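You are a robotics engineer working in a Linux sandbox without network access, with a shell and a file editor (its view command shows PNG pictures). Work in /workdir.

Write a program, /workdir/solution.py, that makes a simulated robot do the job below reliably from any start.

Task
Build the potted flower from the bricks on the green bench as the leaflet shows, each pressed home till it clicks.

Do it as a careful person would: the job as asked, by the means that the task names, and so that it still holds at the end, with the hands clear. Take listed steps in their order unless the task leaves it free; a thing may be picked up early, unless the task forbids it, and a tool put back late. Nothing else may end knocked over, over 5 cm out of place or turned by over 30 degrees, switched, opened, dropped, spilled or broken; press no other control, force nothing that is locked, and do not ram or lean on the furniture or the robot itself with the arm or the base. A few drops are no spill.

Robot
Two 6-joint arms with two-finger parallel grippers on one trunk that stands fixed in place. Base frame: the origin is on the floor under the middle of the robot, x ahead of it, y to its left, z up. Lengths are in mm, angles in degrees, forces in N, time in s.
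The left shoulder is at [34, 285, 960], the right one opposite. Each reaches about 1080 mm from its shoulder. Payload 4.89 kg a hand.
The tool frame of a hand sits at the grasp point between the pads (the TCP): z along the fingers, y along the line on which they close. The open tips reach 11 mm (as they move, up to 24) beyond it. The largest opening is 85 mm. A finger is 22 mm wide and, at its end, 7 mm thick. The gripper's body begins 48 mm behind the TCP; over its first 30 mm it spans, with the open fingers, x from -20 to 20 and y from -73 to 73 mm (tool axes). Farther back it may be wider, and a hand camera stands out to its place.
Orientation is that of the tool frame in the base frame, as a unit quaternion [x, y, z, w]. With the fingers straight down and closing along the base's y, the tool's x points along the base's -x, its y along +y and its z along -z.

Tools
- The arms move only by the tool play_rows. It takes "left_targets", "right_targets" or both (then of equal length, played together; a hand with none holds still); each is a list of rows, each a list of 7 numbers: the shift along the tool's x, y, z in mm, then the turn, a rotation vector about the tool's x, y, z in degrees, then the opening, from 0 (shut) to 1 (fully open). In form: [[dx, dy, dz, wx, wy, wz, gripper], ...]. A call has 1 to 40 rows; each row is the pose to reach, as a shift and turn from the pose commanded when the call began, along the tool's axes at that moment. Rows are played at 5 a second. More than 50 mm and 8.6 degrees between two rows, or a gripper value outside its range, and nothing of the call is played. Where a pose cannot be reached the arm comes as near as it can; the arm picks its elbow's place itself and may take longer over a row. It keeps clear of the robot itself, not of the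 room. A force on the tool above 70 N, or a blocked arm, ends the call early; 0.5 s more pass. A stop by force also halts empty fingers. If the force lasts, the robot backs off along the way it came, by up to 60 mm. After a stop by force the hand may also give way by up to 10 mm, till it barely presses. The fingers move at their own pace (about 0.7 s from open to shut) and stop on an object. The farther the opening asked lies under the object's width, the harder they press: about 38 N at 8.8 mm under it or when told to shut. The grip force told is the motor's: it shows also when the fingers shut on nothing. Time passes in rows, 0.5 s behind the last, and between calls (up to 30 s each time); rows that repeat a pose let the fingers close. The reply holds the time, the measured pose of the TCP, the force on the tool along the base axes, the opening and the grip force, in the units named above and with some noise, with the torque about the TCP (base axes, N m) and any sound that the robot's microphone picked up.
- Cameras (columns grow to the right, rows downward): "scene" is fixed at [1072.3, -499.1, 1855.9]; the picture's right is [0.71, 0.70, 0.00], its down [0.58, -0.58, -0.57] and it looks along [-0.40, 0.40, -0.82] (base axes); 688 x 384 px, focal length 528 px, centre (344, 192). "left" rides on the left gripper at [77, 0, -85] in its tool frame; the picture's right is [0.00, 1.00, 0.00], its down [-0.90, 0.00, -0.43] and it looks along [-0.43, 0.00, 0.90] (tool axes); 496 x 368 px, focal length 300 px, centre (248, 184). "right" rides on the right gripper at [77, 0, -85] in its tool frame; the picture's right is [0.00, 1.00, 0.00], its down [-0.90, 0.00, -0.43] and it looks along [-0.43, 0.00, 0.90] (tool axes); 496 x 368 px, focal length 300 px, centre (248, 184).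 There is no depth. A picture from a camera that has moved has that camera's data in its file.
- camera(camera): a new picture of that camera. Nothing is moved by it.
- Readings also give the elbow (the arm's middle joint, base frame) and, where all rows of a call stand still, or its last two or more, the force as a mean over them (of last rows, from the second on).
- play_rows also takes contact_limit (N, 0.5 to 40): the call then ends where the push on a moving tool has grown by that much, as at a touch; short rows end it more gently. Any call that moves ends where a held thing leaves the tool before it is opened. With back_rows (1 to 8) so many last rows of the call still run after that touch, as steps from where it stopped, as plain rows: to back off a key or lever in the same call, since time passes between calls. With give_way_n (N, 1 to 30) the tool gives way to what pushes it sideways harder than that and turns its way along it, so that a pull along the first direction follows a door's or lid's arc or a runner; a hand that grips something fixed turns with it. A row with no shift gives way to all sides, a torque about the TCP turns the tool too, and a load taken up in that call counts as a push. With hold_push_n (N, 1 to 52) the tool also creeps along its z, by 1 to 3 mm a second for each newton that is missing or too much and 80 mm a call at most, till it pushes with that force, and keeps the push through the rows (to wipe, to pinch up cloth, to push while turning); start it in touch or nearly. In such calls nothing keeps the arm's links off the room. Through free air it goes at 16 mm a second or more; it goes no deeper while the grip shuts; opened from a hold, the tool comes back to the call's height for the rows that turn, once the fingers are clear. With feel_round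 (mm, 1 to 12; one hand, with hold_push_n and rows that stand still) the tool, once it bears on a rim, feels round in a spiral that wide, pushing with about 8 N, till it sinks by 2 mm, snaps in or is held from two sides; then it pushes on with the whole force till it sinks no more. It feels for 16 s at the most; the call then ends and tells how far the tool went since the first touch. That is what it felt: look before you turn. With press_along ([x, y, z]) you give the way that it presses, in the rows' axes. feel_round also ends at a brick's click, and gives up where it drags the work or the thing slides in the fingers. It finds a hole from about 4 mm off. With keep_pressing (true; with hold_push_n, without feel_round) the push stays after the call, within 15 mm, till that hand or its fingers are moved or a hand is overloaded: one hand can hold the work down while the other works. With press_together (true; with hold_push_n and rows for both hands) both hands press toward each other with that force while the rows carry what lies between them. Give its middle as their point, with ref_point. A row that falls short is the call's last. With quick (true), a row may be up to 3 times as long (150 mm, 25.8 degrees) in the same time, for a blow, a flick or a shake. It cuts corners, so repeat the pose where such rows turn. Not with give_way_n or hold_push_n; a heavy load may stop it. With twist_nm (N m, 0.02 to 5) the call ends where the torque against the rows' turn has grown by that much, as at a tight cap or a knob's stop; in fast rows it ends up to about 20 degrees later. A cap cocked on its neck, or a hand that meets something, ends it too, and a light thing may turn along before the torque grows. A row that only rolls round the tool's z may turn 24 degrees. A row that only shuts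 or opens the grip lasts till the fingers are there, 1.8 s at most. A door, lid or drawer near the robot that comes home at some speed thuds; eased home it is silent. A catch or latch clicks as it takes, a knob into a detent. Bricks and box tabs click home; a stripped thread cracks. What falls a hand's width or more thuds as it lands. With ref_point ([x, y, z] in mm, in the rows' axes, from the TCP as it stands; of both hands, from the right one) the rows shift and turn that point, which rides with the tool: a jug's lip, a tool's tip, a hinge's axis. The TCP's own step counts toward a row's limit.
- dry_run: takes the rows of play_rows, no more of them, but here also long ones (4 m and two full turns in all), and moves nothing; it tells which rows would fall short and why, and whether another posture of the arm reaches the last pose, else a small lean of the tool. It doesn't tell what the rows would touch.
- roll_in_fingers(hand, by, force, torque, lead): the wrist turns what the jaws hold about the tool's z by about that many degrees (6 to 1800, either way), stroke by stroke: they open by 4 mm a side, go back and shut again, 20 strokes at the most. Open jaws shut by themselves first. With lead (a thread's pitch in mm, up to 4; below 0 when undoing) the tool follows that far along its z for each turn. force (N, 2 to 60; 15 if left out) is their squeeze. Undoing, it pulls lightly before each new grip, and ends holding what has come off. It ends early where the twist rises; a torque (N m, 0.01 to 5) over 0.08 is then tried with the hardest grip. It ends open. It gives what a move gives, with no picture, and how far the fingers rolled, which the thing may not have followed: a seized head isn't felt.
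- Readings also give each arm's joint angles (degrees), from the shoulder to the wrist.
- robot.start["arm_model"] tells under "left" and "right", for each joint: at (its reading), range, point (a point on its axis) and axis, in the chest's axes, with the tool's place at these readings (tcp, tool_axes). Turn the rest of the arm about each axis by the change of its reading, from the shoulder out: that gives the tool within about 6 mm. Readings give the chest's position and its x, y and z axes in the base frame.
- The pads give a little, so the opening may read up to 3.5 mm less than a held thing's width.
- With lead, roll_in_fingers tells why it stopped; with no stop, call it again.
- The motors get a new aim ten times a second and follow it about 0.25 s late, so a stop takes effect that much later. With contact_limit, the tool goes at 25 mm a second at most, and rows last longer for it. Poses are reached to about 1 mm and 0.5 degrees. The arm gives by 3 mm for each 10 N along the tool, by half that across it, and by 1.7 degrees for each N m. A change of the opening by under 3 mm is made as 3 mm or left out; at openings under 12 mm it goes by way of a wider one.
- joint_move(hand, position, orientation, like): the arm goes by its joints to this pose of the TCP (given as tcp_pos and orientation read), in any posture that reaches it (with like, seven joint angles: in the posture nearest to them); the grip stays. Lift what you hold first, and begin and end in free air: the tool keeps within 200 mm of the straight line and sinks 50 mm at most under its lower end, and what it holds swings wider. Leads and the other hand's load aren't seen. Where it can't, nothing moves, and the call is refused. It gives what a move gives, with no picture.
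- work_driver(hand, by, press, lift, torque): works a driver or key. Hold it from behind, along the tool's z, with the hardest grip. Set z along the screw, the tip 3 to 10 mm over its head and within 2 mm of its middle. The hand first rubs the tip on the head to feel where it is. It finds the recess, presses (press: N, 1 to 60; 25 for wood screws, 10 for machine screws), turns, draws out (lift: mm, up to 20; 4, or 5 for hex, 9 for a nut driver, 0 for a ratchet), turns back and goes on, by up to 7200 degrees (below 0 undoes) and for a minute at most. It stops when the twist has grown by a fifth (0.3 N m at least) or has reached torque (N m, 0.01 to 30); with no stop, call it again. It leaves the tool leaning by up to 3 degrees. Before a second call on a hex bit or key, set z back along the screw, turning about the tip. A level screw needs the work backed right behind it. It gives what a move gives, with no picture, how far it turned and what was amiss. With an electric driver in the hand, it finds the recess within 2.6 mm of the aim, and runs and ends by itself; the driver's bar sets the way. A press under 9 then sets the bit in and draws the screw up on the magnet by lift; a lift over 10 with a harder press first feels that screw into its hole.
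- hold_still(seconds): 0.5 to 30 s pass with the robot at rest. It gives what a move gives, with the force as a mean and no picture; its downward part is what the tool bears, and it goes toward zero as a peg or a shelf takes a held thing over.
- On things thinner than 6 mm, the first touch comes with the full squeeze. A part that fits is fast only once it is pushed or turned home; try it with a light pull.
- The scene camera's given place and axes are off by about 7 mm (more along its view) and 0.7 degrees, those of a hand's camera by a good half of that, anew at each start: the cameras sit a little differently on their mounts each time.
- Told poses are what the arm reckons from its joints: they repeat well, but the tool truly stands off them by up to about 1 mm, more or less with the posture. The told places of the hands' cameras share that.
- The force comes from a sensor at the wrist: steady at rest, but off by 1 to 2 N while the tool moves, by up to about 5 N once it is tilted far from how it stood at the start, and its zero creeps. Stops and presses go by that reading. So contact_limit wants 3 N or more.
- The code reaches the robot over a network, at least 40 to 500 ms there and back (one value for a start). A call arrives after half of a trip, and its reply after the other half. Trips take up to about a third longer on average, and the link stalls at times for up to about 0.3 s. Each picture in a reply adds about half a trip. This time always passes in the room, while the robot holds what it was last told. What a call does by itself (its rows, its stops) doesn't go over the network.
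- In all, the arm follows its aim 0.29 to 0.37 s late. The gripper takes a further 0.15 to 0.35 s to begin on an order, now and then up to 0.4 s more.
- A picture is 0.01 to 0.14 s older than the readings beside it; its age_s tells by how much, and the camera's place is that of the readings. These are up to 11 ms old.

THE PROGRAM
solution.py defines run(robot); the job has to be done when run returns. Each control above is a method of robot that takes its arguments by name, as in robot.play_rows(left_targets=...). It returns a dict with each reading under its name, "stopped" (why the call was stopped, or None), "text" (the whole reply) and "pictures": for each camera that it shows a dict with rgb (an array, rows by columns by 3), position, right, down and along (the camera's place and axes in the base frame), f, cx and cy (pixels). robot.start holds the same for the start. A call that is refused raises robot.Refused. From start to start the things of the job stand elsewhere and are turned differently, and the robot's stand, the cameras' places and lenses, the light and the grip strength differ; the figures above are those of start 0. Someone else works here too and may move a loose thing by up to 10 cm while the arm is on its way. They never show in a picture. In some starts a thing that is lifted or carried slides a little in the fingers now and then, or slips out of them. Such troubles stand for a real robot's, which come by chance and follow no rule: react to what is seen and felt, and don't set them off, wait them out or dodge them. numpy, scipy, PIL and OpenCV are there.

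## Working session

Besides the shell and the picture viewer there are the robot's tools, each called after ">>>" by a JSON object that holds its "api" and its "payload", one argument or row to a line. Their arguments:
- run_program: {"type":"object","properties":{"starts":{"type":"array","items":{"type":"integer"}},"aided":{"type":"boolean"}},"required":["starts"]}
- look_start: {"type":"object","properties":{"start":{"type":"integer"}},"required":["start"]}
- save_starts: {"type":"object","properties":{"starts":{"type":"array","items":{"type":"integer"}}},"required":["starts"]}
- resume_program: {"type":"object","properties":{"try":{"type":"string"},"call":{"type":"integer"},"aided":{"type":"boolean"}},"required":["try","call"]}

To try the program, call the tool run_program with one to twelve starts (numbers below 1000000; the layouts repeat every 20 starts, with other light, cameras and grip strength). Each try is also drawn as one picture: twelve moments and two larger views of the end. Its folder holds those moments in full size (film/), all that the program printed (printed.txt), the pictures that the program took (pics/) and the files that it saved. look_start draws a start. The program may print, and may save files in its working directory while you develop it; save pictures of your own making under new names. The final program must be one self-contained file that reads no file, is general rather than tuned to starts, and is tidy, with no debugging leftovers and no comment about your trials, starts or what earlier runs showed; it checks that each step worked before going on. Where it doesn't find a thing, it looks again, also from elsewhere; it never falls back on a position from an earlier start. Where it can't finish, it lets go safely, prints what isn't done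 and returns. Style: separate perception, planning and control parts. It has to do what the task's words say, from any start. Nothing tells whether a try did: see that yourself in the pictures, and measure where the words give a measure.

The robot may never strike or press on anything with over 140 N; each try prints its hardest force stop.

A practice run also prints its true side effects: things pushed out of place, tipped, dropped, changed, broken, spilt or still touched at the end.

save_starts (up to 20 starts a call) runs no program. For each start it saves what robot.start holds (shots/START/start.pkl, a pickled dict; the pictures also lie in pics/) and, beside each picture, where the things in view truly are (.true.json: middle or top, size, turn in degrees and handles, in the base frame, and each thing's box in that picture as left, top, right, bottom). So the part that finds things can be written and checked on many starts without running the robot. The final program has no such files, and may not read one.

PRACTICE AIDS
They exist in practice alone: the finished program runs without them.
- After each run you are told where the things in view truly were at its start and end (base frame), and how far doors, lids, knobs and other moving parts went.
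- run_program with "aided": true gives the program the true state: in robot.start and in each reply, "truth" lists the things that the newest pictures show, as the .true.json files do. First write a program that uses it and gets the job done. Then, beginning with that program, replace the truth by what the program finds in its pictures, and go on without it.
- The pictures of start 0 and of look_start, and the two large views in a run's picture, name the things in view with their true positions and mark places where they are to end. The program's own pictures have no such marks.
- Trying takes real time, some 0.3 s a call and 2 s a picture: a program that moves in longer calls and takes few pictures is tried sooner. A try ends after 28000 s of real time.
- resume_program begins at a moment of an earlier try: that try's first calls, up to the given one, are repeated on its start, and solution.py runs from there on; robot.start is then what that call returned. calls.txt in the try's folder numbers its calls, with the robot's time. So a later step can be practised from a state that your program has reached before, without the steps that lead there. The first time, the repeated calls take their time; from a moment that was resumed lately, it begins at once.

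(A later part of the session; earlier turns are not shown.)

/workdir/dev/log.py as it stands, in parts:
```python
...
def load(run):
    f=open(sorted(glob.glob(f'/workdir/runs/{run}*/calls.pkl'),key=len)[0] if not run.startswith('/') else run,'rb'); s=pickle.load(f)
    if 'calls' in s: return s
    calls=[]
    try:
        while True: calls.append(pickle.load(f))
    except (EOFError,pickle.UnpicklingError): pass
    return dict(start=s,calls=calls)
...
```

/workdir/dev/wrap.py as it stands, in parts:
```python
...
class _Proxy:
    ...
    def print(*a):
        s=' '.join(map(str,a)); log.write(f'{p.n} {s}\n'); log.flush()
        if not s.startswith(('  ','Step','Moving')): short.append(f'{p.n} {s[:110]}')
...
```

>>> {"api": "run_program", "payload": {
  "starts": [121002,122105,123210,124313,125401,126519,127612,128707,129808,131017,132103,133206]
}}

```text
start 121002: the program ran to its end; ended at 1041 s after 481 calls; force stops 0; side effects: none; picture: runs/038_start121002/film.png
truly, at the start (base frame, mm): blue base plate middle [627.0, 77.0, 745.0], turned -82.0 degrees; orange two-by-four brick middle [953.0, 219.0, 752.0], turned 71.0 degrees; orange two-by-four brick middle [421.0, -34.0, 752.0], turned -176.0 degrees; orange two-by-four brick middle [786.0, 39.0, 752.0], turned -49.0 degrees; orange two-by-four brick middle [779.0, -55.0, 752.0], turned -38.0 degrees; black two-by-four building plate middle [779.0, 217.0, 745.0], turned 73.0 degrees; black two-by-four building plate middle [588.0, 205.0, 745.0], turned -114.0 degrees; green two-by-two brick middle [519.0, 242.0, 752.0], turned -75.0 degrees; green two-by-six building plate middle [537.0, -12.0, 745.0], turned -93.0 degrees; green two-by-two brick middle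 [974.0, 134.0, 752.0], turned 12.0 degrees; red two-by-four brick middle [888.0, 68.0, 752.0], turned 166.0 degrees; yellow two-by-two brick middle [742.0, 129.0, 752.0], turned 111.0 degrees; red two-by-two brick middle [440.0, 112.0, 752.0], turned -73.0 degrees; red two-by-two brick middle [702.0, 212.0, 752.0], turned -30.0 degrees; red two-by-four brick middle [1050.0, -38.0, 752.0], turned -159.0 degrees; white two-by-two building tile middle [908.0, 128.0, 743.0], turned -86.0 degrees
truly, at the end (base frame, mm): blue base plate middle [630.0, 77.0, 745.0], turned -82.0 degrees; orange two-by-four brick middle [632.0, 61.0, 758.0], turned 8.0 degrees; orange two-by-four brick middle [614.0, 74.0, 777.0], turned -82.0 degrees; orange two-by-four brick middle [628.0, 92.0, 758.0], turned 8.0 degrees; orange two-by-four brick middle [646.0, 79.0, 777.0], turned -82.0 degrees; black two-by-four building plate middle [632.0, 61.0, 790.0], turned -172.0 degrees; black two-by-four building plate middle [628.0, 92.0, 790.0], turned 8.0 degrees; green two-by-two brick middle [630.0, 77.0, 829.0], turned -82.0 degrees; green two-by-six building plate middle [630.0, 77.0, 816.0], turned -172.0 degrees; green two-by-two brick middle [630.0, 77.0, 803.0], turned 8.0 degrees; red two-by-four brick middle [631.0, 77.0, 886.0], turned -172.0 degrees; yellow two-by-two brick middle [631.0, 77.0, 867.0], turned 98.0 degrees; red two-by-two brick middle [662.0, 81.0, 867.0], turned -81.0 degrees; red two-by-two brick middle [599.0, 72.0, 867.0], turned -82.0 degrees; red two-by-four brick middle [631.0, 77.0, 848.0], turned -172.0 degrees; white two-by-two building tile middle [631.0, 77.0, 897.0], turned 8.0 degrees
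479 The potted flower is built.
1 notes, 481 calls, 81 pics, cpu 99s, real 1158s, rss 215MB

start 122105: the program ran to its end; ended at 817 s after 426 calls; force stops 0; side effects: none; picture: runs/038_start122105/film.png
truly, at the start (base frame, mm): blue base plate middle [643.0, -93.0, 745.0], turned 73.0 degrees; orange two-by-four brick middle [641.0, 203.0, 752.0], turned 7.0 degrees; orange two-by-four brick middle [572.0, 20.0, 752.0], turned 40.0 degrees; orange two-by-four brick middle [858.0, -97.0, 752.0], turned 86.0 degrees; orange two-by-four brick middle [527.0, 207.0, 752.0], turned 1.0 degrees; black two-by-four building plate middle [762.0, -99.0, 745.0], turned -110.0 degrees; black two-by-four building plate middle [412.0, 148.0, 745.0], turned 51.0 degrees; green two-by-two brick middle [794.0, 111.0, 752.0], turned 21.0 degrees; green two-by-six building plate middle [616.0, 133.0, 745.0], turned -14.0 degrees; green two-by-two brick middle [951.0, -99.0, 752.0], turned 110.0 degrees; red two-by-four brick middle [855.0, -14.0, 752.0], turned 177.0 degrees; yellow two-by-two brick middle [483.0, 55.0, 752.0], turned -82.0 degrees; red two-by-two brick middle [408.0, 15.0, 752.0], turned 121.0 degrees; red two-by-two brick middle [723.0, 68.0, 752.0], turned -21.0 degrees; red two-by-four brick middle [918.0, 125.0, 752.0], turned 102.0 degrees; white two-by-two building tile middle [1003.0, 63.0, 743.0], turned 138.0 degrees
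truly, at the end (base frame, mm): blue base plate middle [644.0, -92.0, 745.0], turned 72.0 degrees; orange two-by-four brick middle [639.0, -108.0, 777.0], turned -18.0 degrees; orange two-by-four brick middle [659.0, -97.0, 758.0], turned 72.0 degrees; orange two-by-four brick middle [628.0, -88.0, 758.0], turned 72.0 degrees; orange two-by-four brick middle [649.0, -77.0, 777.0], turned -18.0 degrees; black two-by-four building plate middle [659.0, -97.0, 790.0], turned -108.0 degrees; black two-by-four building plate middle [628.0, -88.0, 790.0], turned -108.0 degrees; green two-by-two brick middle [644.0, -92.0, 829.0], turned -18.0 degrees; green two-by-six building plate middle [644.0, -92.0, 816.0], turned 72.0 degrees; green two-by-two brick middle [644.0, -92.0, 803.0], turned 162.0 degrees; red two-by-four brick middle [644.0, -92.0, 848.0], turned -108.0 degrees; yellow two-by-two brick middle [644.0, -92.0, 867.0], turned -108.0 degrees; red two-by-two brick middle [634.0, -122.0, 867.0], turned 162.0 degrees; red two-by-two brick middle [654.0, -62.0, 867.0], turned 73.0 degrees; red two-by-four brick middle [644.0, -92.0, 886.0], turned 72.0 degrees; white two-by-two building tile middle [644.0, -92.0, 897.0], turned -108.0 degrees
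425 The potted flower is built.
1 notes, 426 calls, 69 pics, cpu 73s, real 961s, rss 212MB

start 123210: the program ran to its end; ended at 942 s after 452 calls; force stops 0; side effects: none; picture: runs/038_start123210/film.png
truly, at the start (base frame, mm): blue base plate middle [612.0, 130.0, 745.0], turned -1.0 degrees; orange two-by-four brick middle [856.0, -91.0, 752.0], turned -110.0 degrees; orange two-by-four brick middle [450.0, -69.0, 752.0], turned 90.0 degrees; orange two-by-four brick middle [913.0, 170.0, 752.0], turned -178.0 degrees; orange two-by-four brick middle [441.0, 143.0, 752.0], turned -78.0 degrees; black two-by-four building plate middle [734.0, -109.0, 745.0], turned -180.0 degrees; black two-by-four building plate middle [510.0, 54.0, 745.0], turned -102.0 degrees; green two-by-two brick middle [736.0, -42.0, 752.0], turned -152.0 degrees; green two-by-six building plate middle [597.0, -59.0, 745.0], turned 128.0 degrees; green two-by-two brick middle [1006.0, 4.0, 752.0], turned 148.0 degrees; red two-by-four brick middle [712.0, 60.0, 752.0], turned 137.0 degrees; yellow two-by-two brick middle [504.0, 142.0, 752.0], turned -18.0 degrees; red two-by-two brick middle [512.0, -37.0, 752.0], turned -112.0 degrees; red two-by-two brick middle [671.0, -7.0, 752.0], turned 88.0 degrees; red two-by-four brick middle [1001.0, -129.0, 752.0], turned -22.0 degrees; white two-by-two building tile middle [842.0, 148.0, 743.0], turned -178.0 degrees
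truly, at the end (base frame, mm): blue base plate middle [614.0, 130.0, 745.0], turned 0.0 degrees; orange two-by-four brick middle [614.0, 147.0, 777.0], turned 0.0 degrees; orange two-by-four brick middle [598.0, 130.0, 758.0], turned 90.0 degrees; orange two-by-four brick middle [630.0, 130.0, 758.0], turned -90.0 degrees; orange two-by-four brick middle [614.0, 114.0, 777.0], turned 180.0 degrees; black two-by-four building plate middle [630.0, 131.0, 790.0], turned -90.0 degrees; green two-by-two brick middle [614.0, 130.0, 803.0], turned 180.0 degrees; green two-by-six building plate middle [614.0, 131.0, 816.0], turned -90.0 degrees; green two-by-two brick middle [614.0, 131.0, 829.0], turned -180.0 degrees; red two-by-four brick middle [614.0, 131.0, 886.0], turned 90.0 degrees; yellow two-by-two brick middle [614.0, 131.0, 867.0], turned 0.0 degrees; red two-by-two brick middle [614.0, 99.0, 867.0], turned -90.0 degrees; red two-by-two brick middle [614.0, 163.0, 867.0], turned -180.0 degrees; red two-by-four brick middle [614.0, 131.0, 848.0], turned 90.0 degrees; white two-by-two building tile middle [614.0, 131.0, 897.0], turned -90.0 degrees
160 The orange 2x4 brick has slipped out of the fingers.
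326 Trouble: the right arm was stopped in row 6 (right hand): the held thing left the tool.
327 The red 2x4 brick has slipped out of the fingers.
451 The potted flower is built.
5 notes, 452 calls, 80 pics, cpu 88s, real 1064s, rss 212MB

start 124313: the program ran to its end; ended at 1109 s after 543 calls; force stops 0; side effects: none; picture: runs/038_start124313/film.png
truly, at the start (base frame, mm): blue base plate middle [775.0, -50.0, 745.0], turned 12.0 degrees; orange two-by-four brick middle [836.0, 85.0, 752.0], turned 157.0 degrees; orange two-by-four brick middle [625.0, -169.0, 752.0], turned 20.0 degrees; orange two-by-four brick middle [837.0, -164.0, 752.0], turned -12.0 degrees; orange two-by-four brick middle [433.0, 148.0, 752.0], turned 82.0 degrees; black two-by-four building plate middle [1030.0, -165.0, 745.0], turned -161.0 degrees; black two-by-four building plate middle [585.0, -88.0, 745.0], turned 83.0 degrees; green two-by-two brick middle [649.0, 93.0, 752.0], turned 4.0 degrees; green two-by-six building plate middle [556.0, 71.0, 745.0], turned -52.0 degrees; green two-by-two brick middle [713.0, -152.0, 752.0], turned -28.0 degrees; red two-by-four brick middle [975.0, 120.0, 752.0], turned 178.0 degrees; yellow two-by-two brick middle [518.0, -205.0, 752.0], turned 100.0 degrees; red two-by-two brick middle [482.0, -123.0, 752.0], turned -40.0 degrees; red two-by-two brick middle [657.0, -8.0, 752.0], turned -42.0 degrees; red two-by-four brick middle [940.0, 32.0, 752.0], turned -175.0 degrees; white two-by-two building tile middle [709.0, 99.0, 743.0], turned 127.0 degrees
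truly, at the end (base frame, mm): blue base plate middle [778.0, -50.0, 745.0], turned 13.0 degrees; orange two-by-four brick middle [774.0, -35.0, 758.0], turned -167.0 degrees; orange two-by-four brick middle [781.0, -66.0, 758.0], turned 13.0 degrees; orange two-by-four brick middle [762.0, -54.0, 777.0], turned 103.0 degrees; orange two-by-four brick middle [793.0, -46.0, 777.0], turned 103.0 degrees; black two-by-four building plate middle [781.0, -66.0, 790.0], turned -167.0 degrees; green two-by-two brick middle [778.0, -50.0, 803.0], turned 13.0 degrees; green two-by-six building plate middle [778.0, -50.0, 816.0], turned -167.0 degrees; green two-by-two brick middle [778.0, -50.0, 829.0], turned -77.0 degrees; red two-by-four brick middle [778.0, -50.0, 848.0], turned -167.0 degrees; yellow two-by-two brick middle [778.0, -50.0, 867.0], turned 103.0 degrees; red two-by-two brick middle [809.0, -43.0, 867.0], turned -77.0 degrees; red two-by-two brick middle [747.0, -57.0, 867.0], turned -77.0 degrees; red two-by-four brick middle [779.0, -50.0, 886.0], turned -167.0 degrees; white two-by-two building tile middle [779.0, -50.0, 897.0], turned 103.0 degrees
542 The potted flower is built.
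1 notes, 543 calls, 92 pics, cpu 93s, real 1232s, rss 215MB

start 125401: the program ran to its end; ended at 879 s after 464 calls; force stops 0; side effects: none; picture: runs/038_start125401/film.png
truly, at the start (base frame, mm): blue base plate middle [606.0, -26.0, 745.0], turned 2.0 degrees; orange two-by-four brick middle [661.0, 191.0, 752.0], turned -63.0 degrees; orange two-by-four brick middle [366.0, 16.0, 752.0], turned 173.0 degrees; orange two-by-four brick middle [481.0, 131.0, 752.0], turned -134.0 degrees; orange two-by-four brick middle [451.0, 31.0, 752.0], turned -90.0 degrees; black two-by-four building plate middle [855.0, 61.0, 745.0], turned -2.0 degrees; black two-by-four building plate middle [506.0, 235.0, 745.0], turned -52.0 degrees; green two-by-two brick middle [472.0, -39.0, 752.0], turned 49.0 degrees; green two-by-six building plate middle [341.0, 132.0, 745.0], turned 117.0 degrees; green two-by-two brick middle [723.0, 103.0, 752.0], turned 172.0 degrees; red two-by-four brick middle [782.0, 256.0, 752.0], turned -52.0 degrees; yellow two-by-two brick middle [728.0, 31.0, 752.0], turned 146.0 degrees; red two-by-two brick middle [671.0, 93.0, 752.0], turned -83.0 degrees; red two-by-two brick middle [874.0, 206.0, 752.0], turned 27.0 degrees; red two-by-four brick middle [949.0, 231.0, 752.0], turned 49.0 degrees; white two-by-two building tile middle [696.0, -54.0, 743.0], turned -62.0 degrees
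truly, at the end (base frame, mm): blue base plate middle [608.0, -25.0, 745.0], turned -1.0 degrees; orange two-by-four brick middle [608.0, -9.0, 758.0], turned -1.0 degrees; orange two-by-four brick middle [624.0, -25.0, 777.0], turned 89.0 degrees; orange two-by-four brick middle [608.0, -41.0, 758.0], turned 179.0 degrees; black two-by-four building plate middle [608.0, -9.0, 790.0], turned -1.0 degrees; black two-by-four building plate middle [608.0, -41.0, 790.0], turned -1.0 degrees; green two-by-six building plate middle [608.0, -25.0, 816.0], turned -1.0 degrees; green two-by-two brick middle [608.0, -25.0, 829.0], turned 179.0 degrees; red two-by-four brick middle [608.0, -25.0, 886.0], turned -1.0 degrees; red two-by-two brick middle [640.0, -25.0, 867.0], turned -91.0 degrees; red two-by-four brick middle [608.0, -25.0, 848.0], turned -1.0 degrees; white two-by-two building tile middle [608.0, -25.0, 897.0], turned -91.0 degrees
447 A joint may have sprung, so the flower gets a last press from the top.
463 The potted flower is built.
2 notes, 464 calls, 75 pics, cpu 83s, real 1012s, rss 212MB

start 126519: the program ran to its end; ended at 983 s after 463 calls; force stops 0; side effects: none; picture: runs/038_start126519/film.png
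truly, at the start (base frame, mm): blue base plate middle [704.0, 116.0, 745.0], turned 180.0 degrees; orange two-by-four brick middle [927.0, 319.0, 752.0], turned -163.0 degrees; orange two-by-four brick middle [356.0, -29.0, 752.0], turned -29.0 degrees; orange two-by-four brick middle [664.0, 228.0, 752.0], turned 13.0 degrees; orange two-by-four brick middle [392.0, 79.0, 752.0], turned -143.0 degrees; black two-by-four building plate middle [578.0, 198.0, 745.0], turned 25.0 degrees; black two-by-four building plate middle [666.0, -3.0, 745.0], turned 135.0 degrees; green two-by-two brick middle [558.0, 73.0, 752.0], turned 152.0 degrees; green two-by-six building plate middle [396.0, 188.0, 745.0], turned -99.0 degrees; green two-by-two brick middle [575.0, -34.0, 752.0], turned 57.0 degrees; red two-by-four brick middle [880.0, 48.0, 752.0], turned 27.0 degrees; yellow two-by-two brick middle [488.0, -19.0, 752.0], turned 28.0 degrees; red two-by-two brick middle [473.0, 91.0, 752.0], turned -177.0 degrees; red two-by-two brick middle [767.0, 31.0, 752.0], turned -75.0 degrees; red two-by-four brick middle [840.0, -48.0, 752.0], turned 108.0 degrees; white two-by-two building tile middle [833.0, 153.0, 743.0], turned -78.0 degrees
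truly, at the end (base frame, mm): blue base plate middle [705.0, 114.0, 745.0], turned 178.0 degrees; orange two-by-four brick middle [721.0, 113.0, 777.0], turned 88.0 degrees; orange two-by-four brick middle [706.0, 130.0, 758.0], turned -2.0 degrees; orange two-by-four brick middle [689.0, 115.0, 777.0], turned 88.0 degrees; orange two-by-four brick middle [704.0, 98.0, 758.0], turned 178.0 degrees; black two-by-four building plate middle [706.0, 130.0, 790.0], turned -2.0 degrees; black two-by-four building plate middle [704.0, 98.0, 790.0], turned 178.0 degrees; green two-by-two brick middle [705.0, 114.0, 803.0], turned 178.0 degrees; green two-by-six building plate middle [705.0, 114.0, 816.0], turned 178.0 degrees; green two-by-two brick middle [705.0, 114.0, 829.0], turned 88.0 degrees; red two-by-four brick middle [705.0, 114.0, 848.0], turned -2.0 degrees; yellow two-by-two brick middle [705.0, 114.0, 867.0], turned -2.0 degrees; red two-by-two brick middle [673.0, 115.0, 867.0], turned 88.0 degrees; red two-by-two brick middle [737.0, 113.0, 867.0], turned 178.0 degrees; red two-by-four brick middle [705.0, 114.0, 886.0], turned 178.0 degrees; white two-by-two building tile middle [705.0, 114.0, 897.0], turned 178.0 degrees
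59 Trouble: the fingers did not close on the white 2x2 tile.
191 Trouble: the right arm was stopped in row 5 (right hand): the held thing left the tool.
192 The orange 2x4 brick has slipped out of the fingers.
462 The potted flower is built.
4 notes, 463 calls, 74 pics, cpu 77s, real 1070s, rss 205MB

start 127612: the program ran to its end; ended at 767 s after 421 calls; force stops 0; side effects: none; picture: runs/038_start127612/film.png
truly, at the start (base frame, mm): blue base plate middle [500.0, 46.0, 745.0], turned -53.0 degrees; orange two-by-four brick middle [536.0, -98.0, 752.0], turned -160.0 degrees; orange two-by-four brick middle [348.0, 83.0, 752.0], turned -21.0 degrees; orange two-by-four brick middle [889.0, 171.0, 752.0], turned -100.0 degrees; orange two-by-four brick middle [319.0, 2.0, 752.0], turned -178.0 degrees; black two-by-four building plate middle [866.0, 62.0, 745.0], turned -57.0 degrees; black two-by-four building plate middle [574.0, 167.0, 745.0], turned 78.0 degrees; green two-by-two brick middle [394.0, -37.0, 752.0], turned -9.0 degrees; green two-by-six building plate middle [614.0, -69.0, 745.0], turned -95.0 degrees; green two-by-two brick middle [842.0, -156.0, 752.0], turned 75.0 degrees; red two-by-four brick middle [661.0, 64.0, 752.0], turned 36.0 degrees; yellow two-by-two brick middle [427.0, -127.0, 752.0], turned 34.0 degrees; red two-by-two brick middle [536.0, -155.0, 752.0], turned -178.0 degrees; red two-by-two brick middle [712.0, 155.0, 752.0], turned -85.0 degrees; red two-by-four brick middle [717.0, -122.0, 752.0], turned -154.0 degrees; white two-by-two building tile middle [799.0, 112.0, 743.0], turned 60.0 degrees
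truly, at the end (base frame, mm): blue base plate middle [500.0, 47.0, 745.0], turned -54.0 degrees; orange two-by-four brick middle [509.0, 34.0, 758.0], turned -144.0 degrees; orange two-by-four brick middle [490.0, 60.0, 758.0], turned 36.0 degrees; orange two-by-four brick middle [513.0, 56.0, 777.0], turned -54.0 degrees; orange two-by-four brick middle [487.0, 38.0, 777.0], turned 126.0 degrees; black two-by-four building plate middle [509.0, 34.0, 790.0], turned 36.0 degrees; black two-by-four building plate middle [490.0, 60.0, 790.0], turned 36.0 degrees; green two-by-two brick middle [500.0, 47.0, 803.0], turned -54.0 degrees; green two-by-six building plate middle [500.0, 47.0, 816.0], turned -144.0 degrees; green two-by-two brick middle [500.0, 47.0, 829.0], turned 126.0 degrees; red two-by-four brick middle [500.0, 47.0, 886.0], turned 36.0 degrees; yellow two-by-two brick middle [500.0, 47.0, 867.0], turned 36.0 degrees; red two-by-two brick middle [474.0, 29.0, 867.0], turned -144.0 degrees; red two-by-two brick middle [526.0, 66.0, 867.0], turned -54.0 degrees; red two-by-four brick middle [500.0, 47.0, 848.0], turned -144.0 degrees; white two-by-two building tile middle [500.0, 47.0, 897.0], turned 36.0 degrees
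420 The potted flower is built.
1 notes, 421 calls, 68 pics, cpu 63s, real 898s, rss 212MB

start 128707: the program ran to its end; ended at 959 s after 401 calls; force stops 0; side effects: none; picture: runs/038_start128707/film.png
truly, at the start (base frame, mm): blue base plate middle [584.0, -98.0, 745.0], turned -89.0 degrees; orange two-by-four brick middle [668.0, 64.0, 752.0], turned 85.0 degrees; orange two-by-four brick middle [416.0, -63.0, 752.0], turned 170.0 degrees; orange two-by-four brick middle [698.0, -84.0, 752.0], turned -150.0 degrees; orange two-by-four brick middle [334.0, 28.0, 752.0], turned 117.0 degrees; black two-by-four building plate middle [481.0, 13.0, 745.0], turned -87.0 degrees; black two-by-four building plate middle [396.0, -143.0, 745.0], turned 131.0 degrees; green two-by-two brick middle [420.0, -6.0, 752.0], turned 160.0 degrees; green two-by-six building plate middle [533.0, 147.0, 745.0], turned -171.0 degrees; green two-by-two brick middle [492.0, -164.0, 752.0], turned -141.0 degrees; red two-by-four brick middle [959.0, -115.0, 752.0], turned 12.0 degrees; yellow two-by-two brick middle [296.0, 109.0, 752.0], turned 136.0 degrees; red two-by-two brick middle [402.0, 99.0, 752.0], turned -27.0 degrees; red two-by-two brick middle [917.0, 90.0, 752.0], turned 69.0 degrees; red two-by-four brick middle [779.0, -61.0, 752.0], turned 87.0 degrees; white two-by-two building tile middle [608.0, 22.0, 743.0], turned 38.0 degrees
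truly, at the end (base frame, mm): blue base plate middle [590.0, -99.0, 745.0], turned -88.0 degrees; orange two-by-four brick middle [574.0, -100.0, 777.0], turned 92.0 degrees; orange two-by-four brick middle [606.0, -99.0, 777.0], turned 92.0 degrees; orange two-by-four brick middle [590.0, -115.0, 758.0], turned -178.0 degrees; orange two-by-four brick middle [589.0, -83.0, 758.0], turned -178.0 degrees; black two-by-four building plate middle [589.0, -83.0, 790.0], turned 2.0 degrees; black two-by-four building plate middle [590.0, -115.0, 790.0], turned -178.0 degrees; green two-by-two brick middle [590.0, -99.0, 829.0], turned 92.0 degrees; green two-by-six building plate middle [590.0, -99.0, 816.0], turned -178.0 degrees; red two-by-four brick middle [590.0, -99.0, 848.0], turned 2.0 degrees; red two-by-two brick middle [622.0, -98.0, 867.0], turned 2.0 degrees; red two-by-four brick middle [591.0, -99.0, 886.0], turned 2.0 degrees; white two-by-two building tile middle [591.0, -99.0, 897.0], turned 2.0 degrees
400 The potted flower is built.
1 notes, 401 calls, 66 pics, cpu 79s, real 1077s, rss 213MB

start 129808: the program ran to its end; ended at 1024 s after 492 calls; force stops 0; side effects: none; picture: runs/038_start129808/film.png
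truly, at the start (base frame, mm): blue base plate middle [516.0, -150.0, 745.0], turned -100.0 degrees; orange two-by-four brick middle [578.0, -39.0, 752.0], turned 175.0 degrees; orange two-by-four brick middle [270.0, 95.0, 752.0], turned -143.0 degrees; orange two-by-four brick middle [733.0, -22.0, 752.0], turned 135.0 degrees; orange two-by-four brick middle [253.0, -162.0, 752.0], turned 129.0 degrees; black two-by-four building plate middle [630.0, -126.0, 745.0], turned -3.0 degrees; black two-by-four building plate middle [289.0, -45.0, 745.0], turned 5.0 degrees; green two-by-two brick middle [454.0, 54.0, 752.0], turned 179.0 degrees; green two-by-six building plate middle [344.0, 60.0, 745.0], turned -94.0 degrees; green two-by-two brick middle [333.0, -114.0, 752.0], turned 42.0 degrees; red two-by-four brick middle [768.0, -120.0, 752.0], turned -141.0 degrees; yellow two-by-two brick middle [409.0, -54.0, 752.0], turned 172.0 degrees; red two-by-two brick middle [547.0, 65.0, 752.0], turned 24.0 degrees; red two-by-two brick middle [848.0, 22.0, 752.0], turned -101.0 degrees; red two-by-four brick middle [933.0, -31.0, 752.0], turned -150.0 degrees; white two-by-two building tile middle [648.0, -71.0, 743.0], turned 10.0 degrees
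truly, at the end (base frame, mm): blue base plate middle [517.0, -152.0, 745.0], turned -100.0 degrees; orange two-by-four brick middle [502.0, -149.0, 777.0], turned -100.0 degrees; orange two-by-four brick middle [515.0, -167.0, 758.0], turned 170.0 degrees; orange two-by-four brick middle [520.0, -136.0, 758.0], turned 170.0 degrees; orange two-by-four brick middle [533.0, -154.0, 777.0], turned 80.0 degrees; black two-by-four building plate middle [520.0, -136.0, 790.0], turned -10.0 degrees; black two-by-four building plate middle [515.0, -167.0, 790.0], turned -10.0 degrees; green two-by-two brick middle [518.0, -152.0, 829.0], turned 170.0 degrees; green two-by-six building plate middle [518.0, -152.0, 816.0], turned 170.0 degrees; green two-by-two brick middle [518.0, -152.0, 803.0], turned -10.0 degrees; red two-by-four brick middle [519.0, -152.0, 886.0], turned 170.0 degrees; yellow two-by-two brick middle [519.0, -152.0, 867.0], turned 170.0 degrees; red two-by-two brick middle [487.0, -146.0, 868.0], turned -10.0 degrees; red two-by-two brick middle [550.0, -157.0, 867.0], turned -100.0 degrees; red two-by-four brick middle [518.0, -152.0, 848.0], turned 170.0 degrees; white two-by-two building tile middle [519.0, -152.0, 897.0], turned -10.0 degrees
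491 The potted flower is built.
1 notes, 492 calls, 92 pics, cpu 107s, real 1242s, rss 216MB

start 131017: the program ran to its end; ended at 848 s after 436 calls; force stops 0; side effects: none; picture: runs/038_start131017/film.png
truly, at the start (base frame, mm): blue base plate middle [629.0, -96.0, 745.0], turned 175.0 degrees; orange two-by-four brick middle [769.0, -136.0, 752.0], turned -33.0 degrees; orange two-by-four brick middle [523.0, -52.0, 752.0], turned 94.0 degrees; orange two-by-four brick middle [634.0, -208.0, 752.0], turned 167.0 degrees; orange two-by-four brick middle [367.0, -196.0, 752.0], turned -141.0 degrees; black two-by-four building plate middle [664.0, 25.0, 745.0], turned 107.0 degrees; black two-by-four building plate middle [476.0, -152.0, 745.0], turned -114.0 degrees; green two-by-two brick middle [339.0, 54.0, 752.0], turned 98.0 degrees; green two-by-six building plate middle [373.0, -32.0, 745.0], turned -41.0 degrees; green two-by-two brick middle [802.0, -204.0, 752.0], turned 104.0 degrees; red two-by-four brick middle [845.0, -34.0, 752.0], turned 168.0 degrees; yellow two-by-two brick middle [593.0, 120.0, 752.0], turned 5.0 degrees; red two-by-two brick middle [450.0, 112.0, 752.0], turned -87.0 degrees; red two-by-two brick middle [936.0, -127.0, 752.0], turned -53.0 degrees; red two-by-four brick middle [743.0, -52.0, 752.0], turned 103.0 degrees; white two-by-two building tile middle [522.0, 68.0, 743.0], turned -41.0 degrees
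truly, at the end (base frame, mm): blue base plate middle [631.0, -97.0, 745.0], turned 175.0 degrees; orange two-by-four brick middle [647.0, -98.0, 777.0], turned -95.0 degrees; orange two-by-four brick middle [633.0, -81.0, 758.0], turned 175.0 degrees; orange two-by-four brick middle [615.0, -95.0, 777.0], turned -95.0 degrees; orange two-by-four brick middle [630.0, -113.0, 758.0], turned 175.0 degrees; black two-by-four building plate middle [630.0, -113.0, 790.0], turned 175.0 degrees; black two-by-four building plate middle [633.0, -81.0, 790.0], turned -5.0 degrees; green two-by-two brick middle [631.0, -97.0, 829.0], turned 85.0 degrees; green two-by-six building plate middle [631.0, -97.0, 816.0], turned 175.0 degrees; green two-by-two brick middle [631.0, -97.0, 803.0], turned 85.0 degrees; red two-by-four brick middle [632.0, -97.0, 848.0], turned 175.0 degrees; yellow two-by-two brick middle [632.0, -96.0, 867.0], turned -5.0 degrees; red two-by-two brick middle [664.0, -99.0, 867.0], turned 174.0 degrees; red two-by-two brick middle [600.0, -94.0, 867.0], turned -95.0 degrees; red two-by-four brick middle [632.0, -96.0, 886.0], turned -5.0 degrees; white two-by-two building tile middle [632.0, -96.0, 897.0], turned -95.0 degrees
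435 The potted flower is built.
1 notes, 436 calls, 78 pics, cpu 79s, real 1065s, rss 214MB

start 132103: the program ran to its end; ended at 850 s after 438 calls; force stops 0; side effects: none; picture: runs/038_start132103/film.png
truly, at the start (base frame, mm): blue base plate middle [472.0, -32.0, 745.0], turned -87.0 degrees; orange two-by-four brick middle [370.0, 157.0, 752.0], turned -15.0 degrees; orange two-by-four brick middle [440.0, -151.0, 752.0], turned -158.0 degrees; orange two-by-four brick middle [812.0, -124.0, 752.0], turned 142.0 degrees; orange two-by-four brick middle [328.0, -100.0, 752.0], turned -87.0 degrees; black two-by-four building plate middle [883.0, 68.0, 745.0], turned -154.0 degrees; black two-by-four building plate middle [684.0, -84.0, 745.0], turned -167.0 degrees; green two-by-two brick middle [235.0, -2.0, 752.0], turned -89.0 degrees; green two-by-six building plate middle [361.0, 27.0, 745.0], turned 62.0 degrees; green two-by-two brick middle [549.0, 89.0, 752.0], turned 29.0 degrees; red two-by-four brick middle [583.0, -106.0, 752.0], turned 72.0 degrees; yellow two-by-two brick middle [648.0, 108.0, 752.0], turned 17.0 degrees; red two-by-two brick middle [241.0, -92.0, 752.0], turned -53.0 degrees; red two-by-two brick middle [487.0, 108.0, 752.0], turned 138.0 degrees; red two-by-four brick middle [788.0, -32.0, 752.0], turned -88.0 degrees; white two-by-two building tile middle [625.0, -17.0, 743.0], turned 136.0 degrees
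truly, at the end (base frame, mm): blue base plate middle [476.0, -32.0, 745.0], turned -87.0 degrees; orange two-by-four brick middle [492.0, -31.0, 777.0], turned -87.0 degrees; orange two-by-four brick middle [477.0, -48.0, 758.0], turned -177.0 degrees; orange two-by-four brick middle [475.0, -16.0, 758.0], turned -177.0 degrees; black two-by-four building plate middle [475.0, -16.0, 790.0], turned -177.0 degrees; black two-by-four building plate middle [477.0, -48.0, 790.0], turned -177.0 degrees; green two-by-two brick middle [476.0, -32.0, 829.0], turned -87.0 degrees; green two-by-six building plate middle [476.0, -32.0, 816.0], turned 3.0 degrees; green two-by-two brick middle [476.0, -32.0, 803.0], turned 3.0 degrees; red two-by-four brick middle [476.0, -32.0, 848.0], turned 3.0 degrees; yellow two-by-two brick middle [476.0, -32.0, 867.0], turned 3.0 degrees; red two-by-two brick middle [508.0, -30.0, 867.0], turned -87.0 degrees; red two-by-two brick middle [444.0, -33.0, 867.0], turned 93.0 degrees; red two-by-four brick middle [477.0, -32.0, 886.0], turned -177.0 degrees; white two-by-two building tile middle [477.0, -32.0, 897.0], turned 93.0 degrees
436 The potted flower is built.
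1 notes, 438 calls, 72 pics, cpu 79s, real 1095s, rss 214MB

start 133206: the program ran to its end; ended at 985 s after 463 calls; force stops 0; side effects: none; picture: runs/038_start133206/film.png
truly, at the start (base frame, mm): blue base plate middle [711.0, -86.0, 745.0], turned -171.0 degrees; orange two-by-four brick middle [909.0, 5.0, 752.0], turned -101.0 degrees; orange two-by-four brick middle [741.0, -216.0, 752.0], turned 170.0 degrees; orange two-by-four brick middle [554.0, -105.0, 752.0], turned -18.0 degrees; orange two-by-four brick middle [401.0, -93.0, 752.0], turned 154.0 degrees; black two-by-four building plate middle [532.0, -189.0, 745.0], turned 151.0 degrees; black two-by-four building plate middle [717.0, 40.0, 745.0], turned 80.0 degrees; green two-by-two brick middle [519.0, -14.0, 752.0], turned -5.0 degrees; green two-by-six building plate middle [668.0, 112.0, 745.0], turned -7.0 degrees; green two-by-two brick middle [923.0, 83.0, 752.0], turned -147.0 degrees; red two-by-four brick middle [1019.0, -177.0, 752.0], turned -95.0 degrees; yellow two-by-two brick middle [501.0, 87.0, 752.0], turned 130.0 degrees; red two-by-two brick middle [589.0, -36.0, 752.0], turned 95.0 degrees; red two-by-two brick middle [791.0, 74.0, 752.0], turned 13.0 degrees; red two-by-four brick middle [637.0, 43.0, 752.0], turned -18.0 degrees; white two-by-two building tile middle [810.0, -80.0, 743.0], turned 87.0 degrees
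truly, at the end (base frame, mm): blue base plate middle [712.0, -88.0, 745.0], turned -171.0 degrees; orange two-by-four brick middle [696.0, -91.0, 777.0], turned -81.0 degrees; orange two-by-four brick middle [715.0, -104.0, 758.0], turned -171.0 degrees; orange two-by-four brick middle [728.0, -86.0, 777.0], turned -81.0 degrees; orange two-by-four brick middle [709.0, -73.0, 758.0], turned -171.0 degrees; black two-by-four building plate middle [715.0, -104.0, 790.0], turned -171.0 degrees; black two-by-four building plate middle [709.0, -73.0, 790.0], turned -171.0 degrees; green two-by-two brick middle [712.0, -88.0, 803.0], turned -81.0 degrees; green two-by-six building plate middle [712.0, -88.0, 816.0], turned 9.0 degrees; green two-by-two brick middle [712.0, -88.0, 829.0], turned -171.0 degrees; red two-by-four brick middle [713.0, -88.0, 886.0], turned -171.0 degrees; yellow two-by-two brick middle [713.0, -88.0, 867.0], turned 99.0 degrees; red two-by-two brick middle [744.0, -83.0, 867.0], turned 99.0 degrees; red two-by-two brick middle [681.0, -94.0, 867.0], turned 9.0 degrees; red two-by-four brick middle [712.0, -88.0, 848.0], turned 9.0 degrees; white two-by-two building tile middle [713.0, -88.0, 897.0], turned 9.0 degrees
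462 The potted flower is built.
1 notes, 463 calls, 75 pics, cpu 86s, real 1180s, rss 211MB
```

```bash
cd /workdir; head -20 dev/clicks.py; head -30 dev/audit.py; python3 - <<'E'
import sys; sys.path.insert(0,'/workdir/dev')
from log import load
import glob,os
for r in sorted(glob.glob('/workdir/runs/03[58]_*')):
    run=os.path.basename(r); L=load(run)
    ev=[(i,c[2].get('heard')) for i,c in enumerate(L['calls']) if c[2].get('heard') and 'pop' in str(c[2].get('heard'))]
    if ev: print(run,ev)
E
grep -v "touch\|first\|low grip" runs/038_start125401/log.txt | cut -c1-150 | tail -42
```

```text
import sys,glob,re
for d in sorted(r for a in sys.argv[1:] for r in glob.glob(f'/workdir/runs/{a}_*')):
    acc=[];out=[];n=0
    for l in open(d+'/log.txt'):
        m=re.match(r'(\d+)\s+(end|fingertips|slid) (\S+) \[(.*)\]',l)
        if m: acc.append((m[1],m[2],float(m[3]),[float(x) for x in m[4].split()]))
        if ' Step ' in l:
            n+=1
            if not any(c<1.8 for a in acc for c in a[3]): out.append((l.strip(),acc))
            elif not acc[-1][3]: out.append(('early',l.strip()[:40],acc))
            acc=[]
    print(d[-11:],n); [print('    ',o) for o in out]
import sys; sys.path.insert(0,'/workdir/dev')
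from log import load,line
import glob,collections,numpy as np,re
for run in sorted(r for a in sys.argv[1:] for r in glob.glob(f'/workdir/runs/{a}*')):
    name=run.split('/')[-1]; L=load(name); row=[]; s=''; sounds=[]
    for i,c in enumerate(L['calls']):
        h=str(c[2].get('heard'))
        if 'pop' in h or 'thud' in h: sounds.append((i,h))
        if c[1].get('hold_push_n')==1 and L['calls'][i-1][1].get('hold_push_n'):
            r=L['calls'][i-1][2]; f=np.array(r['right_contact_force'])-np.array(c[2]['right_contact_force']); o=np.array(r['right_tcp_pos'][:2])-(60,-420); o/=np.linalg.norm(o)
            row.append(round(f[:2]@o))
        if c[0]=='camera' and c[2].get('truth'):
            T=c[2]['truth']; b=[t for t in T if 'base' in t['name']]
            if b:
                on=[t for t in T if np.hypot(t['centre'][0]-b[0]['centre'][0],t['centre'][1]-b[0]['centre'][1])<45]
                s=''.join(str(min(9,t['tilt'])) for t in sorted(on,key=lambda t:t['centre'][2]))
    log=open(run+'/log.txt').read()
    print(name,'lat',' '.join(map(str,row)),'tilt',s,sounds,'noclick',len(re.findall(r'end \S+ \[\]',log)),'tips',log.count('fingertips'),'slid',log.count('   slid'),'moves',log.count('Moving'),'!!!' in log and 'LEANT' or '','CRASH' in log and 'CRASH' or '')
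038_start125401 [(380, 'pop, click')]
186 Step 3: the orange 2x4 brick is pressed home.
204    end -0.3 [-0.6]
207    confirm True [0.96 1.   1.   0.95] 0.4
207 Step 3: the orange 2x4 brick is pressed home.
231    end -1.6 [-1.8]
234    confirm True [0.84 1.   1.   0.87] -0.4
234 Step 4: the black 2x4 plate is pressed home.
248    aside [-0.2  1.5  5.1] [-0.   1.5  0. ]
256    end -1.6 [-1.9]
259    confirm True [0.87 1.   1.   0.85] 0.1
259 Step 4: the black 2x4 plate is pressed home.
275    end 0.7 [0.6]
278    confirm True [0.94 1.   1.   0.96] 0.8
278 Step 5: the green 2x2 brick is pressed home.
298    end -0.1 [-0.2]
301    confirm True [0.93 1.   1.   0.93] 0.7
301 Step 6: the green 2x6 plate is pressed home.
318    end 0.1 [0.1]
321    confirm True [0.87 1.   1.   0.9 ] 0.9
321 Step 7: the green 2x2 brick is pressed home.
342    end -0.0 [-0.]
345    confirm True [0.94 0.83 1.   0.95] 0.7
345 Step 8: the red 2x4 brick is pressed home.
363    end 0.1 [-0.]
366    confirm True [0.95 0.75 1.   0.97] 0.9
366 Step 9: the yellow 2x2 brick is pressed home.
382    end 0.9 [2.5 0.8]
385    confirm True [0.93 1.   1.   0.98] 1.2
385 Step 9: the red 2x2 brick is pressed home.
400    end 0.5 [0.4]
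403    confirm True [0.96 1.   1.   0.94] -0.1
403 Step 9: the red 2x2 brick is pressed home.
421    end 0.0 [-0.2]
424    confirm True [0.92 1.   1.   0.96] 0.1
424 Step 10: the red 2x4 brick is pressed home.
444    end -0.0 [0.1]
447    confirm True [1. 1. 1. 0.] 1.3
447 Step 11: the white 2x2 tile is pressed home.
447 A joint may have sprung, so the flower gets a last press from the top.
454    fingertips 0.0 []
461    fingertips 0.0 []
463 The potted flower is built.
```

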